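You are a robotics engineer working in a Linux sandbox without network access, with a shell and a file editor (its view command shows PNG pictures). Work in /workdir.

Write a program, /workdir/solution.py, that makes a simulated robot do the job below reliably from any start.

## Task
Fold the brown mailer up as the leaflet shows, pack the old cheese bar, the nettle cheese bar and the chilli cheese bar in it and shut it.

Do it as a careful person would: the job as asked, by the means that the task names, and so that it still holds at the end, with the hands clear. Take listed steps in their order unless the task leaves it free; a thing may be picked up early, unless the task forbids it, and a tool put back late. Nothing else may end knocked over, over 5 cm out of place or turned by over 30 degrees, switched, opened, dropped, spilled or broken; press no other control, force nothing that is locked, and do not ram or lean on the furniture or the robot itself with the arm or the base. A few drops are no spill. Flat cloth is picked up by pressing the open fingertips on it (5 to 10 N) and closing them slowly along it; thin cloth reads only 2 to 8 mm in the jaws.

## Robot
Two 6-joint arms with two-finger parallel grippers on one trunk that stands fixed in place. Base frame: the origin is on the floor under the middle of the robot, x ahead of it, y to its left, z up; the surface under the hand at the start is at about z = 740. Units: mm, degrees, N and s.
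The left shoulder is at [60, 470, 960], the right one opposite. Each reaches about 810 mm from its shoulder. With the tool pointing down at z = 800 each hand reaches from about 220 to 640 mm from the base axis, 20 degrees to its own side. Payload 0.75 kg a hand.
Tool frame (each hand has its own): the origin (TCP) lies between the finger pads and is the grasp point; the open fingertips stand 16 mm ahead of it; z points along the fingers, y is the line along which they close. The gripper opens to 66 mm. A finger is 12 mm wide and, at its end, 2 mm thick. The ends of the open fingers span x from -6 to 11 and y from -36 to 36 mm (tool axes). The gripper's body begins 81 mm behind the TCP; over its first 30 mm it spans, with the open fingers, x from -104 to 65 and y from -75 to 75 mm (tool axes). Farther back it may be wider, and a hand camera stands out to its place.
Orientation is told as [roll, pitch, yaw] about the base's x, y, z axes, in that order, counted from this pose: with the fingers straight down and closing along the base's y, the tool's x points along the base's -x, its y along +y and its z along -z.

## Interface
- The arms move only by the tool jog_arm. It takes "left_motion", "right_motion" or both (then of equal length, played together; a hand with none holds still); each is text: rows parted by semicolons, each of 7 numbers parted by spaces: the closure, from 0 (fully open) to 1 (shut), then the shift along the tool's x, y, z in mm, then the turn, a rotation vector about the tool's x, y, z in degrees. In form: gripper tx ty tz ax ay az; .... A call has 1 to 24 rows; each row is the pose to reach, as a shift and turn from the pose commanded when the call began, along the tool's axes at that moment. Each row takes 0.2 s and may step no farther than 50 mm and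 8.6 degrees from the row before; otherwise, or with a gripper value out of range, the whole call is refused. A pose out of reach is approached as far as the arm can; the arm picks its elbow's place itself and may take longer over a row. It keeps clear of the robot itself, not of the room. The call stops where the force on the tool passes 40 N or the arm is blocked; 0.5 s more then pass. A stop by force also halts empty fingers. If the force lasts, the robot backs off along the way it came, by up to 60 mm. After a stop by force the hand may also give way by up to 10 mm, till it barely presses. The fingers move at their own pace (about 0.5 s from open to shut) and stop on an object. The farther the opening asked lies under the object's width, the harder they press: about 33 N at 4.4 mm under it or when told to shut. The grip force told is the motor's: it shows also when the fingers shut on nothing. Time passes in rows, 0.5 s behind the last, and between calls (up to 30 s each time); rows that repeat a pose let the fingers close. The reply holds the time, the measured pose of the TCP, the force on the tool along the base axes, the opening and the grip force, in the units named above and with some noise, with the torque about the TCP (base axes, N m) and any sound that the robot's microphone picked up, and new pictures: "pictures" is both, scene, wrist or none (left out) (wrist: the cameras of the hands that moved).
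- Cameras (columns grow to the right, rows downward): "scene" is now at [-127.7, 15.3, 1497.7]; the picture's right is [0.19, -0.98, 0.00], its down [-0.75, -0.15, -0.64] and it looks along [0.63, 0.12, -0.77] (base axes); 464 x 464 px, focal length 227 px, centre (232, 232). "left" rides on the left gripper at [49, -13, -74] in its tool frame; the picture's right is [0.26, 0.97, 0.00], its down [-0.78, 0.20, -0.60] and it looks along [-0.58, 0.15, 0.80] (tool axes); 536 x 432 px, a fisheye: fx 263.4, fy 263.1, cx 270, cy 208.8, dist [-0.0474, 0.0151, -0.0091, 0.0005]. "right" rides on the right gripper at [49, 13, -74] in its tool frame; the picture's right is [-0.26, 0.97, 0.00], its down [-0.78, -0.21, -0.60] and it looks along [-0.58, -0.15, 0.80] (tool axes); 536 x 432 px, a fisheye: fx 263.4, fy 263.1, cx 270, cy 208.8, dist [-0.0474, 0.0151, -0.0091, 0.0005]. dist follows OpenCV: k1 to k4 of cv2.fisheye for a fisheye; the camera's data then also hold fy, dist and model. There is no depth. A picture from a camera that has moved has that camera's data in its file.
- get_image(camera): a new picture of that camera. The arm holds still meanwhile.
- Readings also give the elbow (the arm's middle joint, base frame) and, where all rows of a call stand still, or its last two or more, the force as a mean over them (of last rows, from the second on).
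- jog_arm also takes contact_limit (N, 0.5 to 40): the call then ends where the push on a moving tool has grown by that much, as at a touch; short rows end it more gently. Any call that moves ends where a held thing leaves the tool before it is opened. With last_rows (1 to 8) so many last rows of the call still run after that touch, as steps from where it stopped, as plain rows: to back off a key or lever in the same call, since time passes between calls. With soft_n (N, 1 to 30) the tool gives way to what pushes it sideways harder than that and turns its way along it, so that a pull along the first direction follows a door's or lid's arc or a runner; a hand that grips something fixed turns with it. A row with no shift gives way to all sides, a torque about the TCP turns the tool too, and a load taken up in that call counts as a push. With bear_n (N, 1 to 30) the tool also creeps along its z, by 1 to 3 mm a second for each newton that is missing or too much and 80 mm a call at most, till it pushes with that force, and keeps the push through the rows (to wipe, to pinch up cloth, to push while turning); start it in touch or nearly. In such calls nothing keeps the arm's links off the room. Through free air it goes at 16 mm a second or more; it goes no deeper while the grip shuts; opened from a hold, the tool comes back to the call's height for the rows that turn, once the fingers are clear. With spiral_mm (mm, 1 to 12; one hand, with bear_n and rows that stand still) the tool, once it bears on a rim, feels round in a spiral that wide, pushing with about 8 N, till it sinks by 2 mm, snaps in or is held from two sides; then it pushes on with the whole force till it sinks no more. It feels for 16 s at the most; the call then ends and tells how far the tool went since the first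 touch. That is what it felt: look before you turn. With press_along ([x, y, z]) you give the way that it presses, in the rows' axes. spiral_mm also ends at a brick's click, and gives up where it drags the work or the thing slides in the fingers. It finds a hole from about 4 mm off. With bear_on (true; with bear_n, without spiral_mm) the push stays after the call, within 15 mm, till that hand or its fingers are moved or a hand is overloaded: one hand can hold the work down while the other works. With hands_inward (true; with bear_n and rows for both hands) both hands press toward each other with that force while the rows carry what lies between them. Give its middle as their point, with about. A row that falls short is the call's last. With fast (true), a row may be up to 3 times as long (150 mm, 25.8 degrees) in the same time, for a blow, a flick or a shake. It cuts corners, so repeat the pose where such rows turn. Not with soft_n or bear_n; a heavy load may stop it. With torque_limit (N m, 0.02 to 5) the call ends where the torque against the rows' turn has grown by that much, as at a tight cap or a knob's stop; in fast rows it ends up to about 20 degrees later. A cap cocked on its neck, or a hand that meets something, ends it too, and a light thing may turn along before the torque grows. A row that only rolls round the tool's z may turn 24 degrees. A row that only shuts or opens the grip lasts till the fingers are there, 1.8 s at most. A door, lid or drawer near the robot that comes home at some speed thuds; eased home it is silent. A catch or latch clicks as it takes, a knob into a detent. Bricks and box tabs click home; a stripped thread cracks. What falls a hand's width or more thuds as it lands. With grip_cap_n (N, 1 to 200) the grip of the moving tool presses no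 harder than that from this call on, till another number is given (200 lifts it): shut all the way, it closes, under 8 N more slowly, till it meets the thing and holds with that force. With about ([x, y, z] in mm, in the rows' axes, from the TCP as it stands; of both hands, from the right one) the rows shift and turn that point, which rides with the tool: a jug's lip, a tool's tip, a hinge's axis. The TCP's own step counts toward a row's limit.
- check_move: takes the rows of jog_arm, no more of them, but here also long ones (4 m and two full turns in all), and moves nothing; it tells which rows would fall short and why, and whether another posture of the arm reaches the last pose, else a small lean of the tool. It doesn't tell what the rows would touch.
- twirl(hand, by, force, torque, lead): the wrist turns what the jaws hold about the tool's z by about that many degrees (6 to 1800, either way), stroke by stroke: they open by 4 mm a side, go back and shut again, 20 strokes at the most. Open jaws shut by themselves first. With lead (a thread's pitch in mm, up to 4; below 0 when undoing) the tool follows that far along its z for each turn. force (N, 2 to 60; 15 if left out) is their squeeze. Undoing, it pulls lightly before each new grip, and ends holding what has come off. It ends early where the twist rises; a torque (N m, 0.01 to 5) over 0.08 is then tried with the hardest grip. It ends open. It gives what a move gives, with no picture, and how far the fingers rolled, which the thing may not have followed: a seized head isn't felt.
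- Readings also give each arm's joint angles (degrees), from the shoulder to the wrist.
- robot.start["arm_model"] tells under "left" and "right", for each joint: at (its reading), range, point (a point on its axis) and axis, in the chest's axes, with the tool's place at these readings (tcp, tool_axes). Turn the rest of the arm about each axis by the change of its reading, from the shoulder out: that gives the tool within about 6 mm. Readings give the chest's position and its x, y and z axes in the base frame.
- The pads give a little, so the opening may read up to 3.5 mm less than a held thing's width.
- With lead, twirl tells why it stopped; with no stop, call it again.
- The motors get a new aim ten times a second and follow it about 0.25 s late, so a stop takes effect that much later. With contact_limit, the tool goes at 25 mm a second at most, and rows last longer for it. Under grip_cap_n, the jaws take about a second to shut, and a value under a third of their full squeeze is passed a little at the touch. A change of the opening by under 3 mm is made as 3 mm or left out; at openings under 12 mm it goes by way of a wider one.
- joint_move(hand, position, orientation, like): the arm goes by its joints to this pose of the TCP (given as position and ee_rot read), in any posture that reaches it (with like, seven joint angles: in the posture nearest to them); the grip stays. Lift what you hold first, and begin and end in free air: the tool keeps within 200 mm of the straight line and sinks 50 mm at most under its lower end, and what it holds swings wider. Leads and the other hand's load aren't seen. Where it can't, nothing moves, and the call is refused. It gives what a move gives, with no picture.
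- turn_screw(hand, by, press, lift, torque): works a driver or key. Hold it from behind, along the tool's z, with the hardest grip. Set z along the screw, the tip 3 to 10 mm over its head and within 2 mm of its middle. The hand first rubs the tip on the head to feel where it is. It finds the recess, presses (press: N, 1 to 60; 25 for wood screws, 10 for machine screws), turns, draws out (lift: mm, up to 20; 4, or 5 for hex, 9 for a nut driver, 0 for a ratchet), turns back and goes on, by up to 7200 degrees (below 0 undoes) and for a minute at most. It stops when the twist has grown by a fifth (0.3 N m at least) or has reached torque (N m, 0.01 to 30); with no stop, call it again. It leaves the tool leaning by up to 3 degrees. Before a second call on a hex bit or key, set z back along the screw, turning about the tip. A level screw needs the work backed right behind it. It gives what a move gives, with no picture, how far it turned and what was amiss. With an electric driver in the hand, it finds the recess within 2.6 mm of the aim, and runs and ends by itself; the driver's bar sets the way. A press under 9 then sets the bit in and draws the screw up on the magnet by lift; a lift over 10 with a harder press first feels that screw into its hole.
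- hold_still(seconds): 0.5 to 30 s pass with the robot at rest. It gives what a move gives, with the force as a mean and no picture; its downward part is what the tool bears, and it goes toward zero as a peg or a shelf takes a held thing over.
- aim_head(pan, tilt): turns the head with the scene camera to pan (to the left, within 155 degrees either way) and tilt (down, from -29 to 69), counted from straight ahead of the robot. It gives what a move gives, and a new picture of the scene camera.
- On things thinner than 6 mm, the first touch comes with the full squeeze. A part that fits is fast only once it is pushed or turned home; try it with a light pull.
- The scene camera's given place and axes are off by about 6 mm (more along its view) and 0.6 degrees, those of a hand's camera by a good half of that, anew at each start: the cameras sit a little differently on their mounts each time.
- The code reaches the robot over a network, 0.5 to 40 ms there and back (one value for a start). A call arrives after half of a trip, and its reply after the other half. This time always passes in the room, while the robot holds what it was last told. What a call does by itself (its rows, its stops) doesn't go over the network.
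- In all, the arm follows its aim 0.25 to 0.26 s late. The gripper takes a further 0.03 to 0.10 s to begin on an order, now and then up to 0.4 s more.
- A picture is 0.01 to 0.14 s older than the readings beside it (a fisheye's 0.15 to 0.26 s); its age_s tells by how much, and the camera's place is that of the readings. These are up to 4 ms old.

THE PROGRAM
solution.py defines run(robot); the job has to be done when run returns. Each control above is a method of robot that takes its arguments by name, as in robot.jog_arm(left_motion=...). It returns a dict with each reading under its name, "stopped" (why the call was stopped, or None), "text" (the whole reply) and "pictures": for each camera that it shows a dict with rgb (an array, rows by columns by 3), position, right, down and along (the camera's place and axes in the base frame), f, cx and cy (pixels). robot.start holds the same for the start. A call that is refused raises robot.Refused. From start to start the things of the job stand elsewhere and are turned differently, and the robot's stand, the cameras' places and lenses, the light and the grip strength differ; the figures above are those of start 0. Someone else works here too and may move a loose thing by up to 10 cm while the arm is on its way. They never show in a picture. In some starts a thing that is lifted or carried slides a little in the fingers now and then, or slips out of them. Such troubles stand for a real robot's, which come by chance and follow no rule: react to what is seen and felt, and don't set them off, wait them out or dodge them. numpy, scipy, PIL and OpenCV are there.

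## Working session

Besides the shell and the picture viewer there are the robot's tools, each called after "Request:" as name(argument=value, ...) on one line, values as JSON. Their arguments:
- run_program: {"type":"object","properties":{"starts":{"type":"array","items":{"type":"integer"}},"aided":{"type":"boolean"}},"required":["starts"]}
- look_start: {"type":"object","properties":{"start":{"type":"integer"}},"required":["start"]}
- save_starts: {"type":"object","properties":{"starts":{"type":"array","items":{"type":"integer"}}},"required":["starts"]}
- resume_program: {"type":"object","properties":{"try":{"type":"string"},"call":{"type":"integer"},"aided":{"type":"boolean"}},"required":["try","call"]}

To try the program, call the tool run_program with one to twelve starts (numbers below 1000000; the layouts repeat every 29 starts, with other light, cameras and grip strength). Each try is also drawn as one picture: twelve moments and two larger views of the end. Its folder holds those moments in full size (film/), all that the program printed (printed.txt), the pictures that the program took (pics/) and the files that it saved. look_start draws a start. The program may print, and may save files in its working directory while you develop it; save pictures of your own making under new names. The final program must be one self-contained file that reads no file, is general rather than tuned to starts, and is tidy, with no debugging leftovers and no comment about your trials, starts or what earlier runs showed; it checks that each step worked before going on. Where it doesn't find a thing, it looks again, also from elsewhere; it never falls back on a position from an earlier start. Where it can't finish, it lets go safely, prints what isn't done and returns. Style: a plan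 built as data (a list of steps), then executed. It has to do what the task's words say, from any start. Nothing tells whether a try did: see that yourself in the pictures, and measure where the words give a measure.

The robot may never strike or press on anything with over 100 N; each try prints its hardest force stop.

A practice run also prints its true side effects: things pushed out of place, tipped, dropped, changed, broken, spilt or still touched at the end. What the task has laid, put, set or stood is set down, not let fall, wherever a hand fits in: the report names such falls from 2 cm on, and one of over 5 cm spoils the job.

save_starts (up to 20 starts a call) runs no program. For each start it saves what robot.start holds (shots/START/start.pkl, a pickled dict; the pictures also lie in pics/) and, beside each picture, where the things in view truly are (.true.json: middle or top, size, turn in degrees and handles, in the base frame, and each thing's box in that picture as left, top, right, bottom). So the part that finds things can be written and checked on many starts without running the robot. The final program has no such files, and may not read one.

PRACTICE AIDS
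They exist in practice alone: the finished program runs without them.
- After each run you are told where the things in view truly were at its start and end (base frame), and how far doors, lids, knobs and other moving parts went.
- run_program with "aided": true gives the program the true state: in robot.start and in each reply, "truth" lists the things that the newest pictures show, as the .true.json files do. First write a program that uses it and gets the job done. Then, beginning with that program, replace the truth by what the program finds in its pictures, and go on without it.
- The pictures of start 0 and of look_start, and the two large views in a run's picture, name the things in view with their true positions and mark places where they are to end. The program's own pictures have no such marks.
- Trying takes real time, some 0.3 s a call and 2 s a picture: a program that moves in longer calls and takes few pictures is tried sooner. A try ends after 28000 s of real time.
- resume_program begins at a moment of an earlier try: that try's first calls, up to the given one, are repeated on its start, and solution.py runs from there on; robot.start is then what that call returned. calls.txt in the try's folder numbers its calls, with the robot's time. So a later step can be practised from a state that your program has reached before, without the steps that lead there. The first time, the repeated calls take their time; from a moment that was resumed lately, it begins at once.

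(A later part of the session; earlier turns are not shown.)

```bash
cd /workdir; cat src/f_pack.py; cat src/h_plan.py
```

```text
# ---------------------------------------------------------------- the bars

BAR_GRIP = 5        # N; soft food keeps a dent from about 7 N on
GRIP_HEIGHT = 6     # of the fingertips over what the bar lies on
HOVER = 75
BAR_SPOT = 34       # how far from the middle of the box the fingers can set a bar down
IN_BOX_MATCH = {'old': 0.58, 'nettle': 0.48, 'chilli': 0.5}     # a shadow in the box looks somewhat like the dark sleeve
PACKING_TURNS = ((180, 16), (180, 22), (180, 28), (0, 28))      # yaws and leans of the hand that keep it off the open lid
ANY_TURNS = tuple(itertools.product((0, 180), (4, 16, 28, 34, 40, 46)))


@dataclass
class Grasp:
    name: str
    hand: Hand
    place: np.ndarray       # the frame of the bar, with the wrist leaning toward its -x
    yaw: float
    lean: float

    def way(self, x=0, y=0, z=0, **more):
        """The way point at which the bar is held at a point of the frame in use."""
        at = vec(x + 7 * np.tan(np.radians(self.lean)), y, z + GRIP_HEIGHT)
        return Way(at=at, turn=leaning(180, self.lean, self.yaw), finger=0, **more)

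    def hover(self, **more):
        """The way point from which the hand's camera sees the whole bar."""
        return self.way(-1.2 * self.lean * (self.yaw == 0), 0, HOVER, **more)


def rate_grasp(rig, grasp, points):
    """How well a grasp suits the arm and keeps clear of the points; 0 if it cannot be made."""
    hand = grasp.hand
    rig.use(grasp.place, hand.side)
    aims = [rig.target(hand.aim, way) for way in [grasp.hover(gap=OPEN)] + [grasp.way(z=z, gap=OPEN) for z in (50, 25, 0)]]
    stretch = max(rig.stretch(hand, aim) for aim in aims)
    q = rig.posture(hand, aims) if stretch < 594 else None
    if q is None or abs(q[5]) < 14:
        return 0
    free = min(clearance(aim.tcp, aim.tool, OPEN, points) for aim in aims)
    return (free > 1) * (200 + 2 * min(free, 15) - 0.3 * grasp.lean - 0.3 * max(stretch - 540, 0) + min(room(q), 15) - 10 * (q[5] < 0))


def plan_grasp(rig, name, turns):
    """The best way to take a bar, or None."""
    best, points = (0, None), rig.scene.points(but=name)
    for hand, end, skew, turn in itertools.product(rig.hands.values(), (0, 180), (0, -10, 10, -20, 20), turns):
        grasp = Grasp(name, hand, rig.scene.bars[name] + (0, 0, end + skew), *turn)
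        best = max(best, (rate_grasp(rig, grasp, points) - 1.5 * abs(skew), grasp), key=lambda rated: rated[0])
    return best[1]


def approach(rig, name, turns):
    """Hover over a bar and look at it, till it is seen to lie where the hand is about to take it."""
    for _ in range(4):
        grasp = plan_grasp(rig, name, turns)
        if grasp is None:
            raise Trouble(f'there is no way to take the {name} bar')
        hand, expected = grasp.hand, rig.scene.bars[name]
        park(rig, -hand.side)
        rig.use(grasp.place, hand.side)
        rig.jump(hand, grasp.hover(), [grasp.way(z=28), grasp.way()])
        open_hands(rig)
        picture, = snapshots(rig, hand)
        keep('bar', rig, picture, name, hand.name)
        match, place = find_bar(hand_view(hand, picture), name, expected, 240)
        print('   ', name, hand.name, grasp.yaw, grasp.lean, '%.2f' % match, place, bar_error(rig, name, place))
        if match < 0.5:
            raise Trouble(f'the {name} bar is not where it was')
        change = vec(*(place - expected)[:2], wrap(place[2] - expected[2], 180))
        rig.scene.bars[name], grasp.place = place, grasp.place + change
        if np.abs(change).max() < 20 and rate_grasp(rig, grasp, rig.scene.points(but=name)):
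            return grasp
    raise Trouble(f'the {name} bar does not stay in place')


def holds_bar(rig, hand):
    return abs(rig.opening(hand) - BAR[1]) < 5


def take(rig, name, turns):
    """Grip a bar across its width and lift it."""
    grasp = approach(rig, name, turns)
    rig.use(grasp.place, grasp.hand.side)
    rig.move([grasp.way(z=28), grasp.way(speed=40)])
    rig.move([Way(gap=BAR[1], grip=0, time=0.6), Way(time=1.4)], grip_cap_n=BAR_GRIP)
    say(rig, 'grip')
    if not holds_bar(rig, grasp.hand):
        raise Trouble(f'the fingers missed the {name} bar')
    grasp.hand.load = grasp
    del rig.scene.bars[name]
    rig.move([Way(by=(0, 0, 15), speed=40), Way(by=(0, 0, 35))], carrying=True)
    return grasp


def set_down(rig, grasp, x, y, z, gap):
    """Lower the held bar onto a point and open the fingers to a gap."""
    rig.move([grasp.way(x, y, z + 12), grasp.way(x, y, z - 1, speed=20), Way(time=0.4)], carrying=True)
    say(rig, 'down')
    if not holds_bar(rig, grasp.hand):
        raise Trouble(f'the {grasp.name} bar has slipped from the fingers')
    grasp.hand.load = None
    rig.move([Way(gap=gap, time=0.6), Way(time=0.4), Way(by=(0, 0, 24), speed=50)], grip_cap_n=200)


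def lay_down(rig, grasp, place):
    """Lay the held bar on the table."""
    rig.use(place, grasp.hand.side)
    rig.jump(grasp.hand, grasp.way(z=50), [grasp.way()])
    set_down(rig, grasp, 0, 0, 0, OPEN)
    rig.scene.bars[grasp.name] = place
    rig.move([Way(by=(0, 0, 45))])


def free_spot(rig, grasp, busy):
    """A place on the bare table for the held bar, away from the busy points and from other things."""
    side, things, best = grasp.hand.side, rig.scene.points(), (0, None)
    taken, table = cKDTree(np.concatenate([things, busy])[:, :2]), cKDTree(rig.scene.table[:, :2])
    for x, y, skew in itertools.product(range(280, 600, 20), range(200, 540, 20), (0, -30, 30)):
        place = vec(x, side * y, side * np.degrees(np.arctan2(y - SHOULDER[1][1], x)) + skew)
        points = placed(BAR_POINTS, place)[:, :2]
        if taken.query(points)[0].min() > 25 and table.query(points)[0].max() < 8:
            rating = min(rate_grasp(rig, way, things) for way in (replace(grasp, place=place), replace(grasp, place=place, yaw=180, lean=22)))
            best = max(best, (rating - 0.1 * np.linalg.norm(place[:2] - grasp.place[:2]) - 0.1 * abs(x - 440), place), key=lambda rated: rated[0])
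    return best[1]


def drag_bar(rig, name):
    """Draw a bar that cannot be gripped toward the open table, with a light touch of the shut fingers on its top."""
    bar, others = rig.scene.bars[name], rig.scene.points(but=name)
    hand, taken = rig.hands[1 if bar[1] > 0 else -1], cKDTree(others[:, :2])
    rig.use((*bar[:2], np.degrees(np.arctan2(*(bar - SHOULDER[hand.side])[1::-1]))), hand.side)
    shifts = sorted((80 * vec(cos(way), sin(way), 0) for way in range(0, 360, 20)),
                    key=lambda shift: np.linalg.norm((bar + shift)[:2] - (450, hand.side * 400)))
    for shift, lean, yaw in itertools.product(shifts[:7], (20, 35, 45, 52), (180, 0)):
        ways = [Way(at=(0, 0, 65), turn=leaning(180, lean, yaw), finger=0, gap=0), Way(at=(0, 0, BAR[2] + 8)), Way(by=(0, 0, -7), speed=15),
                Way(push=(0, 0, -4), time=0.6), Way(by=rig.axes.T @ shift, speed=35), Way(push=(0, 0, 0), time=0.4), Way(by=(-15, 0, 45))]
        aims = rig.path(rig.target(hand.aim, ways[0]), ways)[::3]
        free = min(clearance(aim.tcp, aim.tool, 0, others) for aim in aims), taken.query(placed(BAR_POINTS, bar + shift)[:, :2])[0].min()
        if min(free) > 5 and max(rig.stretch(hand, aim) for aim in aims) < 594 and rig.posture(hand, aims) is not None:
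            rig.move([Way(gap=0, time=0.6)])
            rig.jump(hand, ways[0], ways[1:])
            rig.move(ways[1:])
            print('   dragged', name, shift, lean, yaw)
            return survey(rig)
    raise Trouble(f'there is no way to get at the {name} bar')


def move_bar(rig, name, busy=np.zeros((0, 3))):
    """Lay a bar where it is out of the way and easy to take."""
    for _ in range(3):
        if plan_grasp(rig, name, ANY_TURNS) is None:
            drag_bar(rig, name)
    grasp = take(rig, name, ANY_TURNS)
    spot = free_spot(rig, grasp, busy)
    lay_down(rig, grasp, grasp.place if spot is None else spot)
    print('   moved', name, spot)


def overhang(rig, grasp, x, y, z):
    """How far the bar that is held at this point lies ahead of the middle of the fingers."""
    picture, = snapshots(rig, grasp.hand)
    keep('bar', rig, picture, grasp.name, grasp.hand.name)
    if not holds_bar(rig, grasp.hand):
        raise Trouble(f'the {grasp.name} bar has slipped from the fingers')
    miss = rig.tip(grasp.hand) - grasp.way(x, y, z).at
    middle = rig.origin + rig.axes @ (vec(x, y, z) + miss)
    match, place = find_bar(hand_view(grasp.hand, picture), grasp.name, middle, 50, z + miss[2])
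    shift = rig.axes[:2, 0] @ (place - middle)[:2] if match > 0.45 else 0
    print('   in hand %.2f' % match, rig.axes[:2, :2].T @ (place - middle)[:2], '%.0f' % wrap(place[2] - rig.scene.place[2], 180), bar_error(rig, grasp.name, place))
    if abs(shift) > 10:
        raise Trouble(f'the {grasp.name} bar has slid in the fingers')
    return shift


def place_in_box(rig, name):
    """Where the last look has shown a bar in the box, or None."""
    match, place = max((find_bar(view, name, rig.origin, 150, CARD, FLOOR_COLOUR) for view in rig.views), key=lambda rated: rated[0])
    print('   in box', name, '%.2f' % match, place, bar_error(rig, name, place))
    if match > IN_BOX_MATCH[name] and (np.abs(rig.axes[:2, :2].T @ (place - rig.origin)[:2]) < (35, 85)).all():
        return place


def make_room(rig, name):
    """Move the box away from a bar that lies too near it to be taken."""
    scene, place = rig.scene, rig.scene.place
    side = 1 if scene.bars[name][1] > place[1] else -1
    bars = cKDTree(np.concatenate([placed(BAR_POINTS, bar) for bar in scene.bars.values()])[:, :2])
    for x, y in ((0, 55), (40, 45), (50, 0), (0, 80)):
        scene.place = goal = place + (x, -side * y, 0)
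        helps = plan_grasp(rig, name, ANY_TURNS) and bars.query(scene.mailer_points()[:, :2])[0].min() > 8
        scene.place = place
        if helps:
            carry_box(rig, goal, -side)
            return look(rig)


def fetch(rig, name, end):
    """Take a bar from the table and carry it over the box.  Returns the grasp and the x at which it is held."""
    survey(rig)
    if name not in rig.scene.bars:
        raise Trouble(f'the {name} bar is not in sight')
    if plan_grasp(rig, name, PACKING_TURNS) is None:
        if plan_grasp(rig, name, ANY_TURNS) is None:
            make_room(rig, name)
        move_bar(rig, name)
        return_to_bench(rig)
    grasp = take(rig, name, PACKING_TURNS)
    rig.use(rig.scene.place, grasp.hand.side)
    y = BAR_SPOT * end * rig.side
    rig.jump(grasp.hand, grasp.way(-6, 190, 80), [grasp.way(4, y, 80), grasp.way(4, y, CARD)])
    x = 5 - overhang(rig, grasp, -6, 190, 80)
    rig.move([grasp.way(x, y, 80, speed=120)], carrying=True)
    return grasp, x


def pack(rig, name):
    """Set a bar down on the floor of the box.  The first two are pushed on toward its ends, the last one lies between them."""
    scene = rig.scene
    fallen = None if name in scene.bars else place_in_box(rig, name)
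    free = [end for end in (-1, 1) if end not in scene.packed.values()] + [0]
    if fallen is not None:
        scene.bars[name] = fallen
    if fallen is None or plan_grasp(rig, name, PACKING_TURNS):
        end, reach = free[0], 40
        grasp, x = fetch(rig, name, end) if fallen is None else (take(rig, name, PACKING_TURNS), 5)
        rig.use(scene.place, grasp.hand.side)
        set_down(rig, grasp, x, BAR_SPOT * end * rig.side, CARD, BAR[1] + 8)
        spot = grasp.way(5, BAR_SPOT * end * rig.side, CARD).at[:2]
    else:       # it has slipped into the box, to where the fingers do not fit round it
        rig.use(scene.place, 1)
        spot = rig.axes[:2, :2].T @ (scene.bars.pop(name) - rig.origin)[:2]
        end, reach = int(np.sign(spot[1])) * (np.sign(spot[1]) in free), 48
        rig.jump(rig.near, Way(at=(0, 190, 100), turn=leaning(180, 16, 180), finger=0), [Way(at=(0, -48, 10))])
        rig.move([Way(at=(0, 0, 100), gap=0, speed=150)])
    way, x = end * rig.side, np.clip(spot[0], -10, 10)
    if way:
        rig.move([Way(at=(x, way * min(way * spot[1] - reach, 15), 33), gap=0, time=0.8), Way(by=(0, 0, -22)),
                  Way(at=(x, way * 28, 11), speed=30), Way(time=0.4), Way(by=(0, -way * 6, 20))])
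    scene.packed[name] = end
    rig.move([Way(by=(-15, 0, 68)), Way(at=(x - 25, 200, 120), speed=150)])
    say(rig, 'off')


def is_packed(rig, name):
    look(rig)
    if place_in_box(rig, name) is None:
        rig.scene.packed.pop(name, None)
    return name in rig.scene.packed


# ---------------------------------------------------------------- getting ready

# Where the hands come low over the table and what the open lid hides, from the bench: middle, length and width of each area.
KEPT_CLEAR = ((-10, 0, 100, 590), (-12, 0, 44, 816), (50, 302, 80, 24), (50, -302, 80, 24), (145, 235, 20, 20), (190, 0, 260, 400))


def get_bearings(rig):
    """Find the bars and the blank, and learn the arms' errors from it."""
    survey(rig)
    if missing_bars(rig.scene):
        raise Trouble('not all bars are in sight')
    for attempt in range(len(HEAD_AIMS)):
        view = head_view(rig, head_picture(rig, attempt))
        place = find_mailer(view, {})
        if Fit([view], place, {}, 15, {}, (0, 0)).refine((4, 2.5, 2)).match > 0.5:
            rig.scene.place = place
            print('found', rig.scene.place, 'leaflet', rig.scene.leaflet.min(0, initial=999), rig.scene.leaflet.max(0, initial=-999))
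            return learn_arms(rig)
    raise Trouble('the blank cannot be made out')


def first_place(rig):
    """Where the flat blank has to lie for the near hand to reach its back ear."""
    return vec(np.clip(rig.scene.leaflet[:, 0].min(initial=700) - 310, 290, 300), 70 * rig.side, 8 * rig.side)


def within_reach(rig, margin=22):
    return np.abs((rig.scene.place - first_place(rig)) * (1, 1, 2.5)).max() < margin and rig.scene.place[0] > 282


def workspace(rig):
    """Points that the blank or the fingers will pass over while the box is made up."""
    first, bench = first_place(rig), BENCH * (1, rig.side, 1)
    route = slide_route(rig.scene.place, first)
    places = [place for here, there in zip(route, route[1:]) for place in np.linspace(here, there, 5)]
    parts = [Scene(place).mailer_points() for place in places]
    parts += [Scene(place, {'back': 90}).mailer_points() for place in np.linspace(first, bench, 4)]
    for x, y, length, width in KEPT_CLEAR:
        parts.append(placed(lifted(spread(rectangle(length, width)) + (x, y * rig.side), 0), bench))
    return np.concatenate(parts)


def bars_in_the_way(rig):
    busy = cKDTree(workspace(rig)[:, :2])
    return [name for name, bar in rig.scene.bars.items() if busy.query(placed(BAR_POINTS, bar)[:, :2])[0].min() < 14]


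def lay_out(rig):
    """Choose the hand that raises the back wall, clear the bars out of the way and slide the blank within its reach."""
    def effort(side):
        rig.use(rig.scene.place, side)
        return 150 * len(bars_in_the_way(rig)) + np.linalg.norm((first_place(rig) - rig.scene.place) * (1, 1, 2))

    survey(rig)
    look(rig)
    rig.lead = min((1, -1), key=effort)
    for _ in range(6):
        rig.use(rig.scene.place, rig.lead)
        names, busy = bars_in_the_way(rig), workspace(rig)
        if not names:
            return slide(rig, first_place(rig), 85, 120, 30, gauge=True)
        move_bar(rig, max(names, key=lambda name: plan_grasp(rig, name, ANY_TURNS) is not None), busy)
        look(rig)
    raise Trouble('there is no room for the bars')


def laid_out(rig):
    rig.use(rig.scene.place, rig.lead)
    look(rig)
    return within_reach(rig, 15)


def return_to_bench(rig):
    """Move the open box back if it has been pushed off the bench: by a rolled side wall, or else by its flat side flaps."""
    scene, goal = rig.scene, BENCH * (1, 0, 0)
    if rig.angles['back'] < 55 or rig.angles['lid'] > 30 or (np.abs(scene.place - goal) < (25, 30, 14)).all():
        return
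    rolled = [side for side in (1, -1) if ('outer', side) in scene.fixed]
    if rolled:
        carry_box(rig, goal, max(rolled, key=lambda side: side * scene.place[1]))
    elif all(scene.angles.get(('outer', side), 0) < 10 for side in (1, -1)):
        slide(rig, goal, 0, 135, 90)
    look(rig)


# ---------------------------------------------------------------- the plan

@dataclass
class Step:
    name: str
    action: object
    check: object       # looks whether the action has done what it should
    side: int = 0       # of the near hand; 0 leaves it to the layout
    tries: int = 3


def creases(limits):
    """A check that some creases are bent within their limits."""
    def check(rig):
        look(rig)
        return all(low <= rig.angles[name] <= high for name, (low, high) in limits.items())
    return check


def build_plan():
    sides = {1: 'left', -1: 'right'}
    ears = {('front ear', 1): (72, 105), ('back ear', 1): (72, 105)}
    return [
        Step('find the things and learn where the hands are', get_bearings, lambda rig: rig.learnt),
        Step('lay the blank out', lay_out, laid_out, tries=4),
        Step('raise the back wall', raise_back, creases({'back': (79, 100)})),
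        Step('raise the front wall', raise_front, creases({'front': (79, 100)})),
        *(Step(f'fold the {sides[side]} ears in', fold_ears, creases(ears), side) for side in (1, -1)),
        Step('stand the walls upright', stand_walls, creases({'front': (80, 95), 'back': (80, 95)}), -1),
        *(Step(f'roll the {sides[side]} side wall in', roll_side, side_holds, side, tries=5) for side in (-1, 1)),
        *(Step(f'pack the {name} cheese bar', partial(pack, name=name), partial(is_packed, name=name), tries=4) for name in BAR_COLOURS),
        *(Step(f"bend the lid's {sides[side]} wing and its tuck", bend_flaps, creases({('wing', 1): (79, 104), 'tuck': (45, 100)}), side)
          for side in (1, -1)),
        Step('bend the tuck square', squeeze_tuck, creases({'tuck': (78, 105)}), 1),
        Step('tuck the lid in', tuck_in, creases({'lid': (62, 100), 'tuck': (68, 180)}), 1),
        Step('press the lid home', press_lid, creases({'lid': (SHUT, 100)}), 1, tries=8),
    ]


def back_off(rig):
    """Lay a held bar back, let go of everything else and take the hands away along their fingers, then up."""
    def put_back(hand):
        if hand.load and holds_bar(rig, hand):
            rig.move([Way(by=(0, 0, max(85 - rig.tip(hand)[2], 0)), speed=50)], carrying=True)
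            lay_down(rig, hand.load, hand.load.place)

    def let_go(hand):
        hand.load = None
        rig.move([Way(gap=min(hand.aim.gap + 20, OPEN), push=(0, 0, 0), time=0.8)], grip_cap_n=200)

    def withdraw(hand):
        rig.move([Way(by=-45 * rig.axes.T @ hand.aim.tool[:, 2], speed=50)])

    def rise(hand):
        rig.move([Way(by=(0, 0, 45))])

    for side, stage in itertools.product((1, -1), (put_back, let_go, withdraw, rise)):
        rig.use((0, 0, 0), side)
        try:
            stage(rig.near)
        except (Trouble, rig.robot.Refused):
            rig.near.settle(rig.reply)


def attempt(rig, step, work):
    """Run the action or the check of a step, and get clear if it runs into trouble."""
    rig.use((0, 0, 0) if rig.scene.place is None else rig.scene.place, step.side or rig.lead)
    try:
        return work(rig)
    except Exception as trouble:        # whatever has gone wrong, the hands have to end up safe
        print(f'{step.name}: {trouble}')
        blame(trouble)
        back_off(rig)


def carry_out(rig, step):
    """Try a step till its check is passed or its tries are used up."""
    for _ in range(step.tries):
        mark(rig, step)
        attempt(rig, step, return_to_bench)
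        attempt(rig, step, step.action)
        if attempt(rig, step, step.check):
            return True
    return False


def run(robot):
    rig, plan = Rig(robot, Scene()), build_plan()
    while plan and carry_out(rig, plan[0]):
        plan.pop(0)
    for side in (1, -1):
        attempt(rig, Step('clear the hands', None, None), partial(park, side=side))
    print('not done: ' + '; '.join(step.name for step in plan) if plan else 'done')
```

```bash
cd /workdir; cat src/b_motion.py; cat src/dev.py
```

```text
# ---------------------------------------------------------------- moving the hands

TABLE = 740.0
OPEN = 66.0
ROW_TIME = 0.2
SAFE_READING = 31.0         # of force; the robot stops at 40 N
LEG = 45.0                  # a longer move by the joints may stray from the straight way
LEEWAY = 8.0                # by how much a way may ask for more than a joint's limit
ASIDE = (12, -22, 0, 135)   # shoulder and elbow angles at which the wrist has room to turn over
MOUNT = {side: (vec(48.6, -side * 12.9, -73.9), rot(0, 0, side * 165.2) @ rot(0, 36.64, 0) @ rot(0, 0, -90)) for side in (1, -1)}

# An arm's errors: shift and turn of its shoulder, offsets of its six joints, shift and tilt of its tool.
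USUAL_ERRORS = vec(0, 0, 2.5, 0, 0.5, 0, 0, 0, 0, 0, 0, 0, -0.85, 0.25, -0.4, 0, 0)
ERROR_DOUBTS = vec(3, 3, 3, 0.7, 0.7, 0.7, 1, 1, 1, 3, 3, 5, 0.7, 0.7, 0.7, 0.3, 0.3)


def fingertip(finger, gap):
    """The end of the finger on the tool's +y or -y side (0: between them), in tool axes."""
    return vec(4.5, finger * gap / 2, 16)


BODY = np.array([((-25, -75, -100), (25, 75, -81)), ((-45, -35, -140), (35, 35, -81)), ((-28, -28, -230), (28, 28, -140)),
                 ((-110, -21, -135), (-45, 21, -92)), ((25, -28, -105), (65, 28, -70))], float)
FINGER = np.array([((-4, 0, 3), (12, 8, 16)), ((-11, 0, -14), (15, 16, 3)), ((-23, 0, -81), (22, 27, -14))], float)
LOAD = np.array([((-45, -23, -14), (55, 23, 38))], float)


def clearance(tcp, tool, gap, points, loaded=False):
    """How far a hand stays from some points, and its body from the table."""
    finger = FINGER + (0, gap / 2, 0)
    twin = np.sort(finger * (1, -1, 1), axis=1)
    boxes = np.concatenate([BODY, finger, twin] + [LOAD] * loaded)
    local = (points - tcp) @ tool
    local = local[np.abs(local - (0, 0, -90)).max(1) < 190, None]
    apart = np.linalg.norm(np.maximum(np.maximum(boxes[:, 0] - local, local - boxes[:, 1]), 0), axis=2).min(initial=50)
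    return min(apart, tcp[2] - TABLE + (BODY * tool[2]).min(1).sum(1).min())


def outline_points(tcp, tool):
    """Points on a hand, for the other one to keep away from."""
    grid = np.stack(np.meshgrid(*[np.linspace(0, 1, 4)] * 3), -1).reshape(-1, 3)
    boxes = np.concatenate([BODY, [((-15, -50, -81), (15, 50, 16))]])
    return tcp + (boxes[:, None, 0] + grid * (boxes[:, None, 1] - boxes[:, None, 0])).reshape(-1, 3) @ tool.T


@dataclass
class Way:
    """A way point of one fingertip.  What is left out stays as it is."""
    at: object = None       # where the fingertip goes
    by: object = None       # or how far it shifts
    turn: object = None     # the tool's axes
    finger: object = None   # which fingertip is meant
    gap: object = None      # the opening of the fingers
    grip: object = None     # the opening asked for, where a held thing keeps them from it
    push: object = None     # the force that the fingertip is to exert
    place: object = None    # the frame's place, where the mailer is being slid along
    speed: float = 80.0
    time: float = ROW_TIME


@dataclass
class Aim:
    """What a hand is trying to do, in base axes."""
    tcp: np.ndarray
    tool: np.ndarray
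    finger: int = 0
    gap: float = OPEN
    grip: float = OPEN
    push: np.ndarray = field(default_factory=lambda: np.zeros(3))

    @property
    def tip(self):
        return self.tcp + self.tool @ fingertip(self.finger, self.gap)


class Hand:
    """One arm, with what is known of its errors."""

    def __init__(self, name, reply):
        self.name = name
        self.side = 1 if name == 'left' else -1
        self.errors, self.mount = USUAL_ERRORS, MOUNT[self.side]
        self.drop = 2.0         # its fingertips are taken to be this much lower than its camera tells
        self.load = None        # the grasp by which it holds a bar
        self.settle(reply)

    def pose_with(self, q, errors):
        """The tool's pose at these joint readings, for an arm with these errors."""
        tcp, tool = chain(self.side, q + np.insert(errors[6:12], 2, 0))[:2]
        base, shoulder = rot(*errors[3:6]), SHOULDER[self.side]
        return shoulder + errors[:3] + base @ (tcp + tool @ errors[12:15] - shoulder), base @ tool @ rot(*errors[15:17], 0)

    def true_pose(self, q):
        """Where the tool really is at these joint readings."""
        tcp, tool = self.pose_with(q, self.errors)
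        return tcp - (0, 0, self.drop), tool

    def camera(self, q, errors=None):
        """Where the hand's camera really is at these joint readings."""
        tcp, tool = self.pose_with(q, self.errors if errors is None else errors)
        return tcp + tool @ self.mount[0], tool @ self.mount[1]

    def readings_in(self, picture):
        """The joint readings at which a picture was taken."""
        position, axes = camera_pose(picture)
        tool = axes @ MOUNT[self.side][1].T
        return nearest(postures(self.side, position - tool @ MOUNT[self.side][0], tool), picture.get('like', self.q))

    def readings_for(self, tcp, tool):
        """The joint readings at which the tool really has this pose."""
        e = self.errors
        base, shoulder = rot(*e[3:6]), SHOULDER[self.side]
        tool = base.T @ tool @ rot(*e[15:17], 0).T
        tcp = shoulder + base.T @ (tcp + (0, 0, self.drop) - e[:3] - shoulder) - tool @ e[12:15]
        return [wrap(q - np.insert(e[6:12], 2, 0)) for q in postures(self.side, tcp, tool)]

    def joints(self, reply):
        """The joint readings of a reply, made exact with the finer reading of the pose."""
        rough = vec(*reply[self.name + '_joint angles'])
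        tool = Rotation.from_euler('xyz', reply[self.name + '_ee_rot'], degrees=True).as_matrix() @ DOWN
        exact = nearest(postures(self.side, vec(*reply[self.name + '_position']), tool) or [rough], rough)
        return exact if np.abs(exact - rough).max() < 1 else rough

    def settle(self, reply):
        """Take the measured pose as the commanded one, as the robot does after a stop."""
        self.q = self.joints(reply)
        self.slack = np.zeros(7)
        self.command = chain(self.side, self.q)[:2]
        gap = float(np.clip(reply[self.name + '_opening'], 0, OPEN))
        self.aim = Aim(*self.true_pose(self.q), gap=gap, grip=0 if self.load else gap)

    def follow(self, aim):
        """The pose to command next so that the soft arm ends up where it is aimed."""
        tool = aim.tool
        for _ in range(3):      # near a joint's limit the tool's turn gives way, not the fingertip's place
            options = self.readings_for(aim.tip - tool @ fingertip(aim.finger, aim.gap), tool)
            if not options:
                raise Trouble(f'the {self.name} hand cannot reach')
            q = self.q + wrap(nearest(options, self.q) - self.q)
            if not -LEEWAY - 3 < room(q) < 2.5:
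                break
            tool = self.true_pose(limited(q))[1]
        if room(q) < 0 or np.abs(q - self.q).max() > 120:
            raise Trouble(f'the {self.name} arm would meet a joint limit')
        self.slack = np.clip(self.slack + (q - self.q) / 0.1, -1, 1)
        self.q, self.aim = q, aim
        give = deflection(self.side, q, fingertip(aim.finger, aim.gap), aim.push)
        return chain(self.side, q - give + JOINT_PLAY * self.slack)[:2]

    def spell(self, rows):
        """The text of a motion through these openings and poses, the last of which is then the commanded one."""
        tcp, tool = self.command
        self.command = rows[-1][1:]
        numbers = [(1 - grip / OPEN, *tool.T @ (p - tcp), *rotvec(tool.T @ r)) for grip, p, r in rows]
        return ';'.join(' '.join(f'{x:.3f}' for x in row) for row in numbers)


class Rig:
    """Both hands, moved in a frame on the table that may be mirrored."""

    def __init__(self, robot, scene):
        self.robot, self.scene = robot, scene
        self.reply = robot.start
        self.hands = {1: Hand('left', self.reply), -1: Hand('right', self.reply)}
        self.head = np.zeros(3), np.eye(3)      # how the head's camera sits off its told place
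        self.learnt = False                     # whether the arms' errors are known
        self.lead = 1                           # the side of the hand that raises the walls
        self.views, self.sounds = [], []        # of the last look, and what has been heard
        self.use((0, 0, 0), 1)

    def use(self, place, side):
        """Work in the frame at (x, y, yaw), with the hand of that side as the near one."""
        self.side = side
        self.mirror = np.diag([1.0, side, 1.0])
        self.origin, self.axes = self.frame(place)
        self.near, self.far = self.hands[side], self.hands[-side]

    @property
    def angles(self):
        """The creases' angles, with the near side's panels named as the left ones."""
        return {self.flap(name): self.scene.angles.get(name, 0) for name in PANELS}

    def flap(self, name):
        return name if isinstance(name, str) else (name[0], name[1] * self.side)

    def expect(self, angles):
        """Note the angles that the next motion should leave some creases at."""
        for name, angle in angles.items():
            if self.flap(name) not in self.scene.fixed:
                self.scene.before.setdefault(self.flap(name), self.scene.angles.get(self.flap(name), 0))
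                self.scene.angles[self.flap(name)] = angle

    def fix(self, angles):
        """Note that some creases are locked at these angles from now on."""
        for name, angle in angles.items():
            self.scene.before.pop(self.flap(name), None)
            self.scene.angles[self.flap(name)] = angle
            self.scene.fixed.add(self.flap(name))

    def frame(self, place):
        return vec(place[0], place[1], TABLE), rot(0, 0, place[2]) @ self.mirror

    def target(self, aim, way):
        """The aim that a way point sets, coming from the given one."""
        origin, axes = (self.origin, self.axes) if way.place is None else self.frame(way.place)
        finger = aim.finger if way.finger is None else way.finger * self.side
        tool = aim.tool if way.turn is None else axes @ way.turn @ self.mirror
        gap = aim.gap if way.gap is None else way.gap
        grip = way.grip if way.grip is not None else aim.grip if way.gap is None else gap
        push = aim.push if way.push is None else axes @ way.push
        tip = aim.tcp + aim.tool @ fingertip(finger, aim.gap) if way.at is None else origin + axes @ way.at
        if way.by is not None:
            tip = tip + axes @ way.by
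        return Aim(tip - tool @ fingertip(finger, gap), tool, finger, gap, grip, push)

    def path(self, aim, ways):
        """The aims, one a row, that lead through the way points."""
        aims = []
        for way in ways:
            end = self.target(aim, way)
            start = aim.tcp + aim.tool @ fingertip(end.finger, aim.gap)
            turn = rotvec(aim.tool.T @ end.tool)
            time = max(way.time, np.linalg.norm(turn) / 33,
                       np.linalg.norm(end.tip - start) / way.speed + np.linalg.norm(end.push - aim.push) / 60)
            for t in np.linspace(0, 1, int(np.ceil(time / ROW_TIME - 1e-6)) + 1)[1:]:
                tool = aim.tool @ rot(*turn * t)
                gap = aim.gap + t * (end.gap - aim.gap)
                tcp = start + t * (end.tip - start) - tool @ fingertip(end.finger, gap)
                aims.append(Aim(tcp, tool, end.finger, gap, aim.grip + t * (end.grip - aim.grip),
                                aim.push + t * (end.push - aim.push)))
            aim = end
        return aims

    def hear(self, reply):
        self.reply = reply
        if reply.get('heard'):
            self.sounds.append(str(reply['heard']))
        return reply

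    def move(self, near=(), far=(), carrying=False, **options):
        """Take the hands through their way points at the same time."""
        paths = {hand: self.path(hand.aim, ways) for hand, ways in ((self.near, near), (self.far, far)) if ways}
        count = max(map(len, paths.values()))
        rows = {hand: [(aim.grip, *hand.follow(aim)) for aim in aims + aims[-1:] * (count - len(aims))]
                for hand, aims in paths.items()}
        first = 0
        while first < count:
            motions = {hand.name + '_motion': hand.spell(rows[hand][first:first + 24]) for hand in rows}
            stop = self.hear(self.robot.jog_arm(**motions, **options))['stopped']
            if not stop:
                first += 24
            elif 'left the tool' in stop and not carrying:      # a flap has slid along the fingers
                first += int(re.search(r'row (\d+)', stop)[1])
                for hand in rows:
                    hand.command = chain(hand.side, hand.joints(self.reply))[:2]
                    rows[hand][first:first] = [(rows[hand][first - 1][0], *halfway(hand.command, rows[hand][first - 1][1:])),
                                               rows[hand][first - 1]]
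                count += 2
            else:
                for hand in rows:
                    hand.settle(self.reply)
                raise Trouble(stop)

    def press(self, hand, force):
        """Feel with a light push where the surface under a fingertip is, then press on it; stay under the robot's force stop."""
        role = 'near' if hand is self.near else 'far'
        self.move(**{role: [Way(push=(0, 0, -10)), Way(time=0.4)]})
        rise = np.clip(self.tip(hand)[2] - (hand.aim.tip[2] - TABLE), -5, 5)
        spare = SAFE_READING - np.linalg.norm(self.reply[hand.name + '_wrist_force']) + 1.5 * rise
        self.move(**{role: [Way(by=(0, 0, rise), push=(0, 0, -min(force, 10 + spare)), time=0.4)]})

    def jump(self, hand, way, then=()):
        """Go through free air by the joints, in the posture that best suits the way points to come."""
        aim = self.target(hand.aim, way)
        aim.gap, aim.grip, aim.push = hand.aim.gap, hand.aim.grip, np.zeros(3)
        aims = [aim] + self.path(aim, then)
        q = self.posture(hand, aims)
        if q is None:
            q = self.posture(hand, aims, -LEEWAY)
        if q is None:
            raise Trouble(f'the {hand.name} hand cannot reach')
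        for stop in self.route(hand, q):
            for leg in np.linspace(hand.q, stop, 2 + int(np.abs(stop - hand.q).max() / LEG))[1:]:
                self.swing(hand, leg)
        hand.aim = aim

    def obstacles(self, hand, but=None):
        other = self.hands[-hand.side].aim
        return np.concatenate([self.scene.points(but), outline_points(other.tcp, other.tool)])

    def route(self, hand, goal):
        """Joint readings to pass through so that the hand reaches the goal without touching anything."""
        points = self.obstacles(hand)

        def free(q):
            return clearance(*hand.true_pose(q), hand.aim.gap, points, bool(hand.load))

        def shifted(q, *shift):
            tcp, tool = hand.true_pose(q)
            options = hand.readings_for(tcp + shift, tool)
            moved = nearest(options, q) if options else q
            return moved if room(moved) > 2 else q

        def least(stops):
            legs = zip([hand.q] + stops, stops)
            return min(free(q) for a, b in legs for q in np.linspace(a, b, 3 + int(np.abs(b - a).max() / 4))[1:-1])

        turning_over = goal[5] * hand.q[5] < 0 and np.abs(goal - hand.q).max() > 20
        aside = vec(*ASIDE, (goal[4] + hand.q[4]) / 2, np.sign(goal[5]) * 8 if turning_over else goal[5], (goal[6] + hand.q[6]) / 2)
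        shifts = [None] + [(x, hand.side * y, z) for x, y, z in ((0, 0, 60), (-20, 90, 40), (-30, 40, 150), (-60, 170, 120))]
        choices = sorted(itertools.product(range(len(shifts)), range(len(shifts)), (1,) if turning_over else (0, 1)),
                         key=lambda choice: choice[0] + choice[1] + 3 * choice[2])
        wanted, best = min(20, free(hand.q), free(goal)) - 2, (-np.inf, None)
        for first, last, detour in choices:
            stops = [shifted(hand.q, *shifts[first])] if first else []
            stops += [aside] * detour + ([shifted(goal, *shifts[last])] if last else []) + [goal]
            best = max(best, (least(stops), stops), key=lambda rated: rated[0])
            if best[0] >= wanted:
                break
        return best[1]

    def swing(self, hand, q, splits=3):
        """Go straight to these joint readings, in shorter legs if the robot asks for that."""
        goal = q - deflection(hand.side, q, np.zeros(3), np.zeros(3))
        tcp, tool = chain(hand.side, goal)[:2]
        angles = Rotation.from_matrix(tool @ DOWN).as_euler('xyz', degrees=True)
        try:
            self.hear(self.robot.joint_move(hand=hand.name, position=tcp.tolist(), orientation=angles.tolist(),
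                                            like=goal.tolist()))
        except self.robot.Refused as refusal:
            if not splits:
                raise Trouble(f'the {hand.name} arm found no way: {refusal}')
            self.swing(hand, (hand.q + q) / 2, splits - 1)
            return self.swing(hand, q, splits - 1)
        if self.reply['stopped']:
            hand.settle(self.reply)
            raise Trouble(self.reply['stopped'])
        hand.q, hand.command, hand.slack = q, (tcp, tool), np.zeros(7)
        hand.aim = Aim(*hand.true_pose(q), gap=hand.aim.gap, grip=hand.aim.grip)

    @staticmethod
    def stretch(hand, aim):
        """How far the wrist is from the shoulder."""
        return np.linalg.norm(aim.tcp - HAND * aim.tool[:, 2] - SHOULDER[hand.side])

    @staticmethod
    def posture(hand, aims, margin=3):
        """Joint readings for the first aim from which all of them can be followed, or None."""
        options = [hand.readings_for(aim.tcp, aim.tool) for aim in aims]
        if not all(options):
            return None
        for start in options[0]:
            track = [start]
            for choice in options[1:]:
                track.append(track[-1] + wrap(nearest(choice, track[-1]) - track[-1]))
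            if min(map(room, track)) > margin:
                return limited(start)
        return None

    def wait(self, seconds):
        self.hear(self.robot.hold_still(seconds=seconds))

    def opening(self, hand):
        return self.reply[hand.name + '_opening']

    def tip(self, hand):
        """Where the fingertip that is being moved has got to."""
        tcp, tool = hand.true_pose(hand.joints(self.reply))
        return self.axes.T @ (tcp + tool @ fingertip(hand.aim.finger, self.opening(hand)) - self.origin)

    def miss(self, hand):
        """The way from that fingertip to its aim."""
        return self.axes.T @ (hand.aim.tip - self.origin) - self.tip(hand)


# ---- development aids
import pickle, sys
np.set_printoptions(precision=1, suppress=True, linewidth=200)
TN={'front wall':'front','back wall':'back','lid':'lid','tuck':'tuck','tuck flap':'tuck','lid tuck':'tuck'}
for _s,_n in ((1,'left'),(-1,'right')):
    for _a,_b in (('front ear','front ear'),('back ear','back ear'),('lid wing','wing'),('outer wall','outer'),('wall top','top'),('inner wall','inner')): TN[_n+' '+_a]=(_b,_s)
def things(r):
    t=r.get('truth',[]); return t.get('things',[]) if isinstance(t,dict) else t
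def short(k): return k[0] if isinstance(k,str) else 'LR'[k[1]<0]+''.join(w[0] for w in k[0].split())
def truth_state(r):
    place=None; ang={}
    for t in things(r):
        if t['name']=='brown mailer': place=(t['centre'][0],t['centre'][1],t['yaw']+90,t['centre'][2],t['tilt'])
        elif 'now' in t: ang[TN.get(t['name'][13:],t['name'])]=t['now']
    return place,ang
def truth(r):
    p,a=truth_state(r)
    return ('M%d,%d y%d z%d t%d '%p if p else '')+' '.join(sorted('%s=%.0f'%(short(k),v) for k,v in a.items() if abs(v)>1.5))
SEEN={}
def say(rig,tag,hand=None,keep=False):
    hand=hand or rig.near; want=rig.axes.T@(hand.aim.tip-rig.origin); I=lambda v:','.join('%.0f'%x for x in v)
    p,a=truth_state(rig.reply); new=[]
    if p and np.abs(vec(*p)-SEEN.get('M',0)).max()>1.4: SEEN['M']=vec(*p); new.append('M%d,%d y%d z%d t%d'%p)
    for k,v in a.items():
        if abs(v-SEEN.get(k,0))>1.4: SEEN[k]=v; new.append('%s=%.0f'%(short(k),v))
    print('%.0f'%rig.reply['time_s'],tag,I(want),'e'+I(rig.tip(hand)-want),'F'+I(rig.axes.T@rig.reply[hand.name+'_wrist_force']),'op%.0f'%rig.opening(hand),*sorted(new),*rig.sounds); keep or rig.sounds.clear()
def onwall(rig):
    p,a=truth_state(rig.reply)
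    if not p: return
    A=side_angles(*[a.get((k,rig.side),0) for k in ('outer','top','inner')]); R,t=folded(A)['inner',1]; q=R.T@(rig.tip(rig.near)-t)
    print('      (%.0f,%.0f,%.0f) L%.0f off%.0f'%(*A.values(),q[1]-INNER_Y,q[2]))
def load_cal(rig,start):
    for h in rig.hands.values():
        h.errors=np.array(CAL[start][h.name][:17]); h.settle(rig.reply)
def resync(rig,up=0):
    for h in rig.hands.values():
        rig.jump(h,Way(by=(0,0,up)))
CAL={0: {'left': [4.4, 2.643, 2.583, -0.138, 0.531, 0.221, -0.452, -0.331, 0.334, 1.763, 0.679, -0.225, -0.948, 0.254, 0.249, 0.119, 0.012, -0.875, 0.319, 6.774, -0.062, -0.026, -0.319], 'right': [-0.889, 0.668, 3.574, -0.301, 0.269, 0.252, 0.514, 0.008, 0.061, -1.721, -1.622, 1.266, -0.775, 0.254, -0.487, 0.071, 0.003, 3.469, 2.195, -1.043, 0.025, -0.082, 0.269]}, 19: {'left': [-1.367, -0.338, 2.196, -0.058, 0.414, 0.055, -0.112, 0.173, -0.43, 0.436, -0.444, 5.434, -0.72, 0.261, -0.512, 0.133, 0.18, 0.148, -1.1, -1.126, 0.008, 0.157, -0.114], 'right': [8.313, -1.715, 2.891, -0.13, 1.053, -0.004, -0.009, -0.804, -0.114, 0.097, 2.141, -0.525, -0.991, 0.021, 0.122, -0.025, -0.344, -1.521, 2.411, -4.498, -0.034, -0.108, 0.086]}}
for _s in CAL.values():
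    for _v in _s.values(): _v[2]-=3
np.set_printoptions(suppress=True)
def begin(robot,start,side=1,place=None,angles=None):
    rig=Rig(robot,Scene()); load_cal(rig,start)
    if place is None:
        place=truth_state(robot.start)[0][:3]
    rig.use(place,side); rig.scene.place=vec(*place); rig.scene.angles=dict(angles or {})
    if robot.start.get('fake'): FAKE.place=place; FAKE.angles=angles or {}
    return rig
def locate(rig,side,place,**ang):
    if rig.robot.start.get('fake'): FAKE.place=place; FAKE.angles.update(ang); a=FAKE.angles
    else: p,a=truth_state(rig.reply); place=p[:3] if p else place; a={**ang,**a}
    rig.use(place,side); rig.scene.place=vec(*place); rig.scene.angles.update(a); return a

def foot(rig,tag=''):
    p,a=truth_state(rig.reply)
    if not p: return
    v=[a.get((k,rig.side),0) for k in ('outer','top','inner')]; q=on(('inner',1),side_angles(*v),0,229)
    print('  ',tag,'(%.1f,%.1f,%.1f) foot %.1f,%.1f op%.1f ff%.0f'%(*v,q[1],q[2],rig.opening(rig.near),rig.reply[rig.near.name+'_finger_force']),'F',np.round(rig.reply[rig.near.name+'_wrist_force']))

KEPT=[]
def keep(tag,rig,*data):
    if rig.robot.start.get('fake'): return
    sc=rig.scene; r=dict(truth=list(MERGED.values()),time_s=rig.reply['time_s']) if tag in('look','bar') else rig.reply; MERGED.clear()
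    KEPT.append(dict(tag=tag,data=data,truth=things(r),place=sc.place,angles=dict(sc.angles),before=dict(sc.before),packed=list(sc.packed),leaflet=sc.leaflet,bars=dict(sc.bars),time=r['time_s'],head=rig.head,
        cal={h.name:(h.errors,h.mount) for h in rig.hands.values()})); rig.last_truth=r
    pickle.dump(KEPT[-1],open('keep%02d_%s.pkl'%(len(KEPT),tag),'wb'))
OVERRIDE=False
def compare(rig,fit):
    p,a=truth_state(getattr(rig,'last_truth',{})); A=fit.angles; d=''
    if p:
        off=SEEN.setdefault('off',fit.place-p[:3]); d=' d%.1f,%.1f,%.1f'%tuple(fit.place-p[:3]-off)
    print('%.0f LOOK %.0f,%.0f,%.0f%s m%.2f/%d'%(rig.reply['time_s'],*fit.place,d,fit.match,fit.seen),' '.join('%s=%.0f'%(short(k),A[k])+('(%.0f)'%a[k] if k in a and abs(A[k]-a[k])>2.5 else '' if k in a else '?') for k in A if k in rig.scene.before or k in a and abs(A[k]-a[k])>3.5))
    if p and OVERRIDE:
        if np.abs(fit.place-p[:3]-off).max()>4: fit.values[:3]=p[:3]+off; print('   OVERRIDE place')
        for k,v in a.items():
            if k in A and abs(A[k]-v)>6: fit.values[3+NAMES.index(k)]=v
        for k in rig.scene.before:
            if k not in a and abs(A[k]-rig.scene.angles[k])>12: fit.values[3+NAMES.index(k)]=rig.scene.angles[k]
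        fit.match=1; fit.seen=999
    return fit
def bar_error(rig,name,place):
    for t in things(getattr(rig,'last_truth',{})):
        if t['name']==name+' cheese bar' and place is not None: return vec(*place[:2]-t['centre'][:2]-SEEN.get('off',np.zeros(3))[:2],wrap(place[2]-t['yaw'],180))
def mark(rig,step):
    print('== %.0f'%rig.reply['time_s'],step.name,'lead',rig.lead)
    if rig.robot.start.get('fake'): return
    SEEN['n']=SEEN.get('n',0)+1
    pickle.dump(dict(step=step.name,time=rig.reply['time_s'],scene=vars(rig.scene),head=rig.head,lead=rig.lead,off=SEEN.get('off'),drop={s:h.drop for s,h in rig.hands.items()},hands={s:(h.errors,h.mount,h.q,h.command,h.slack,vars(h.aim)) for s,h in rig.hands.items()}),open('state%02d.pkl'%SEEN['n'],'wb'))
import builtins
def print(*a,**k):
    if globals().get('DRY') or not globals().get('LOGGING',True): return builtins.print(*a,**k)
    with open('log.txt','a') as f: builtins.print(*a,file=f)
    t=' '.join(map(str,a))
    if t.startswith(('done','not done')): builtins.print(t[:150])
def blame(e):
    import traceback
    if not isinstance(e,Trouble):
        print('UNEXPECTED',traceback.format_exc())
        if globals().get('DRY'): raise e
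MERGED={}
def seen(r):
    MERGED.update({t['name']:t for t in things(r)}); return r
```

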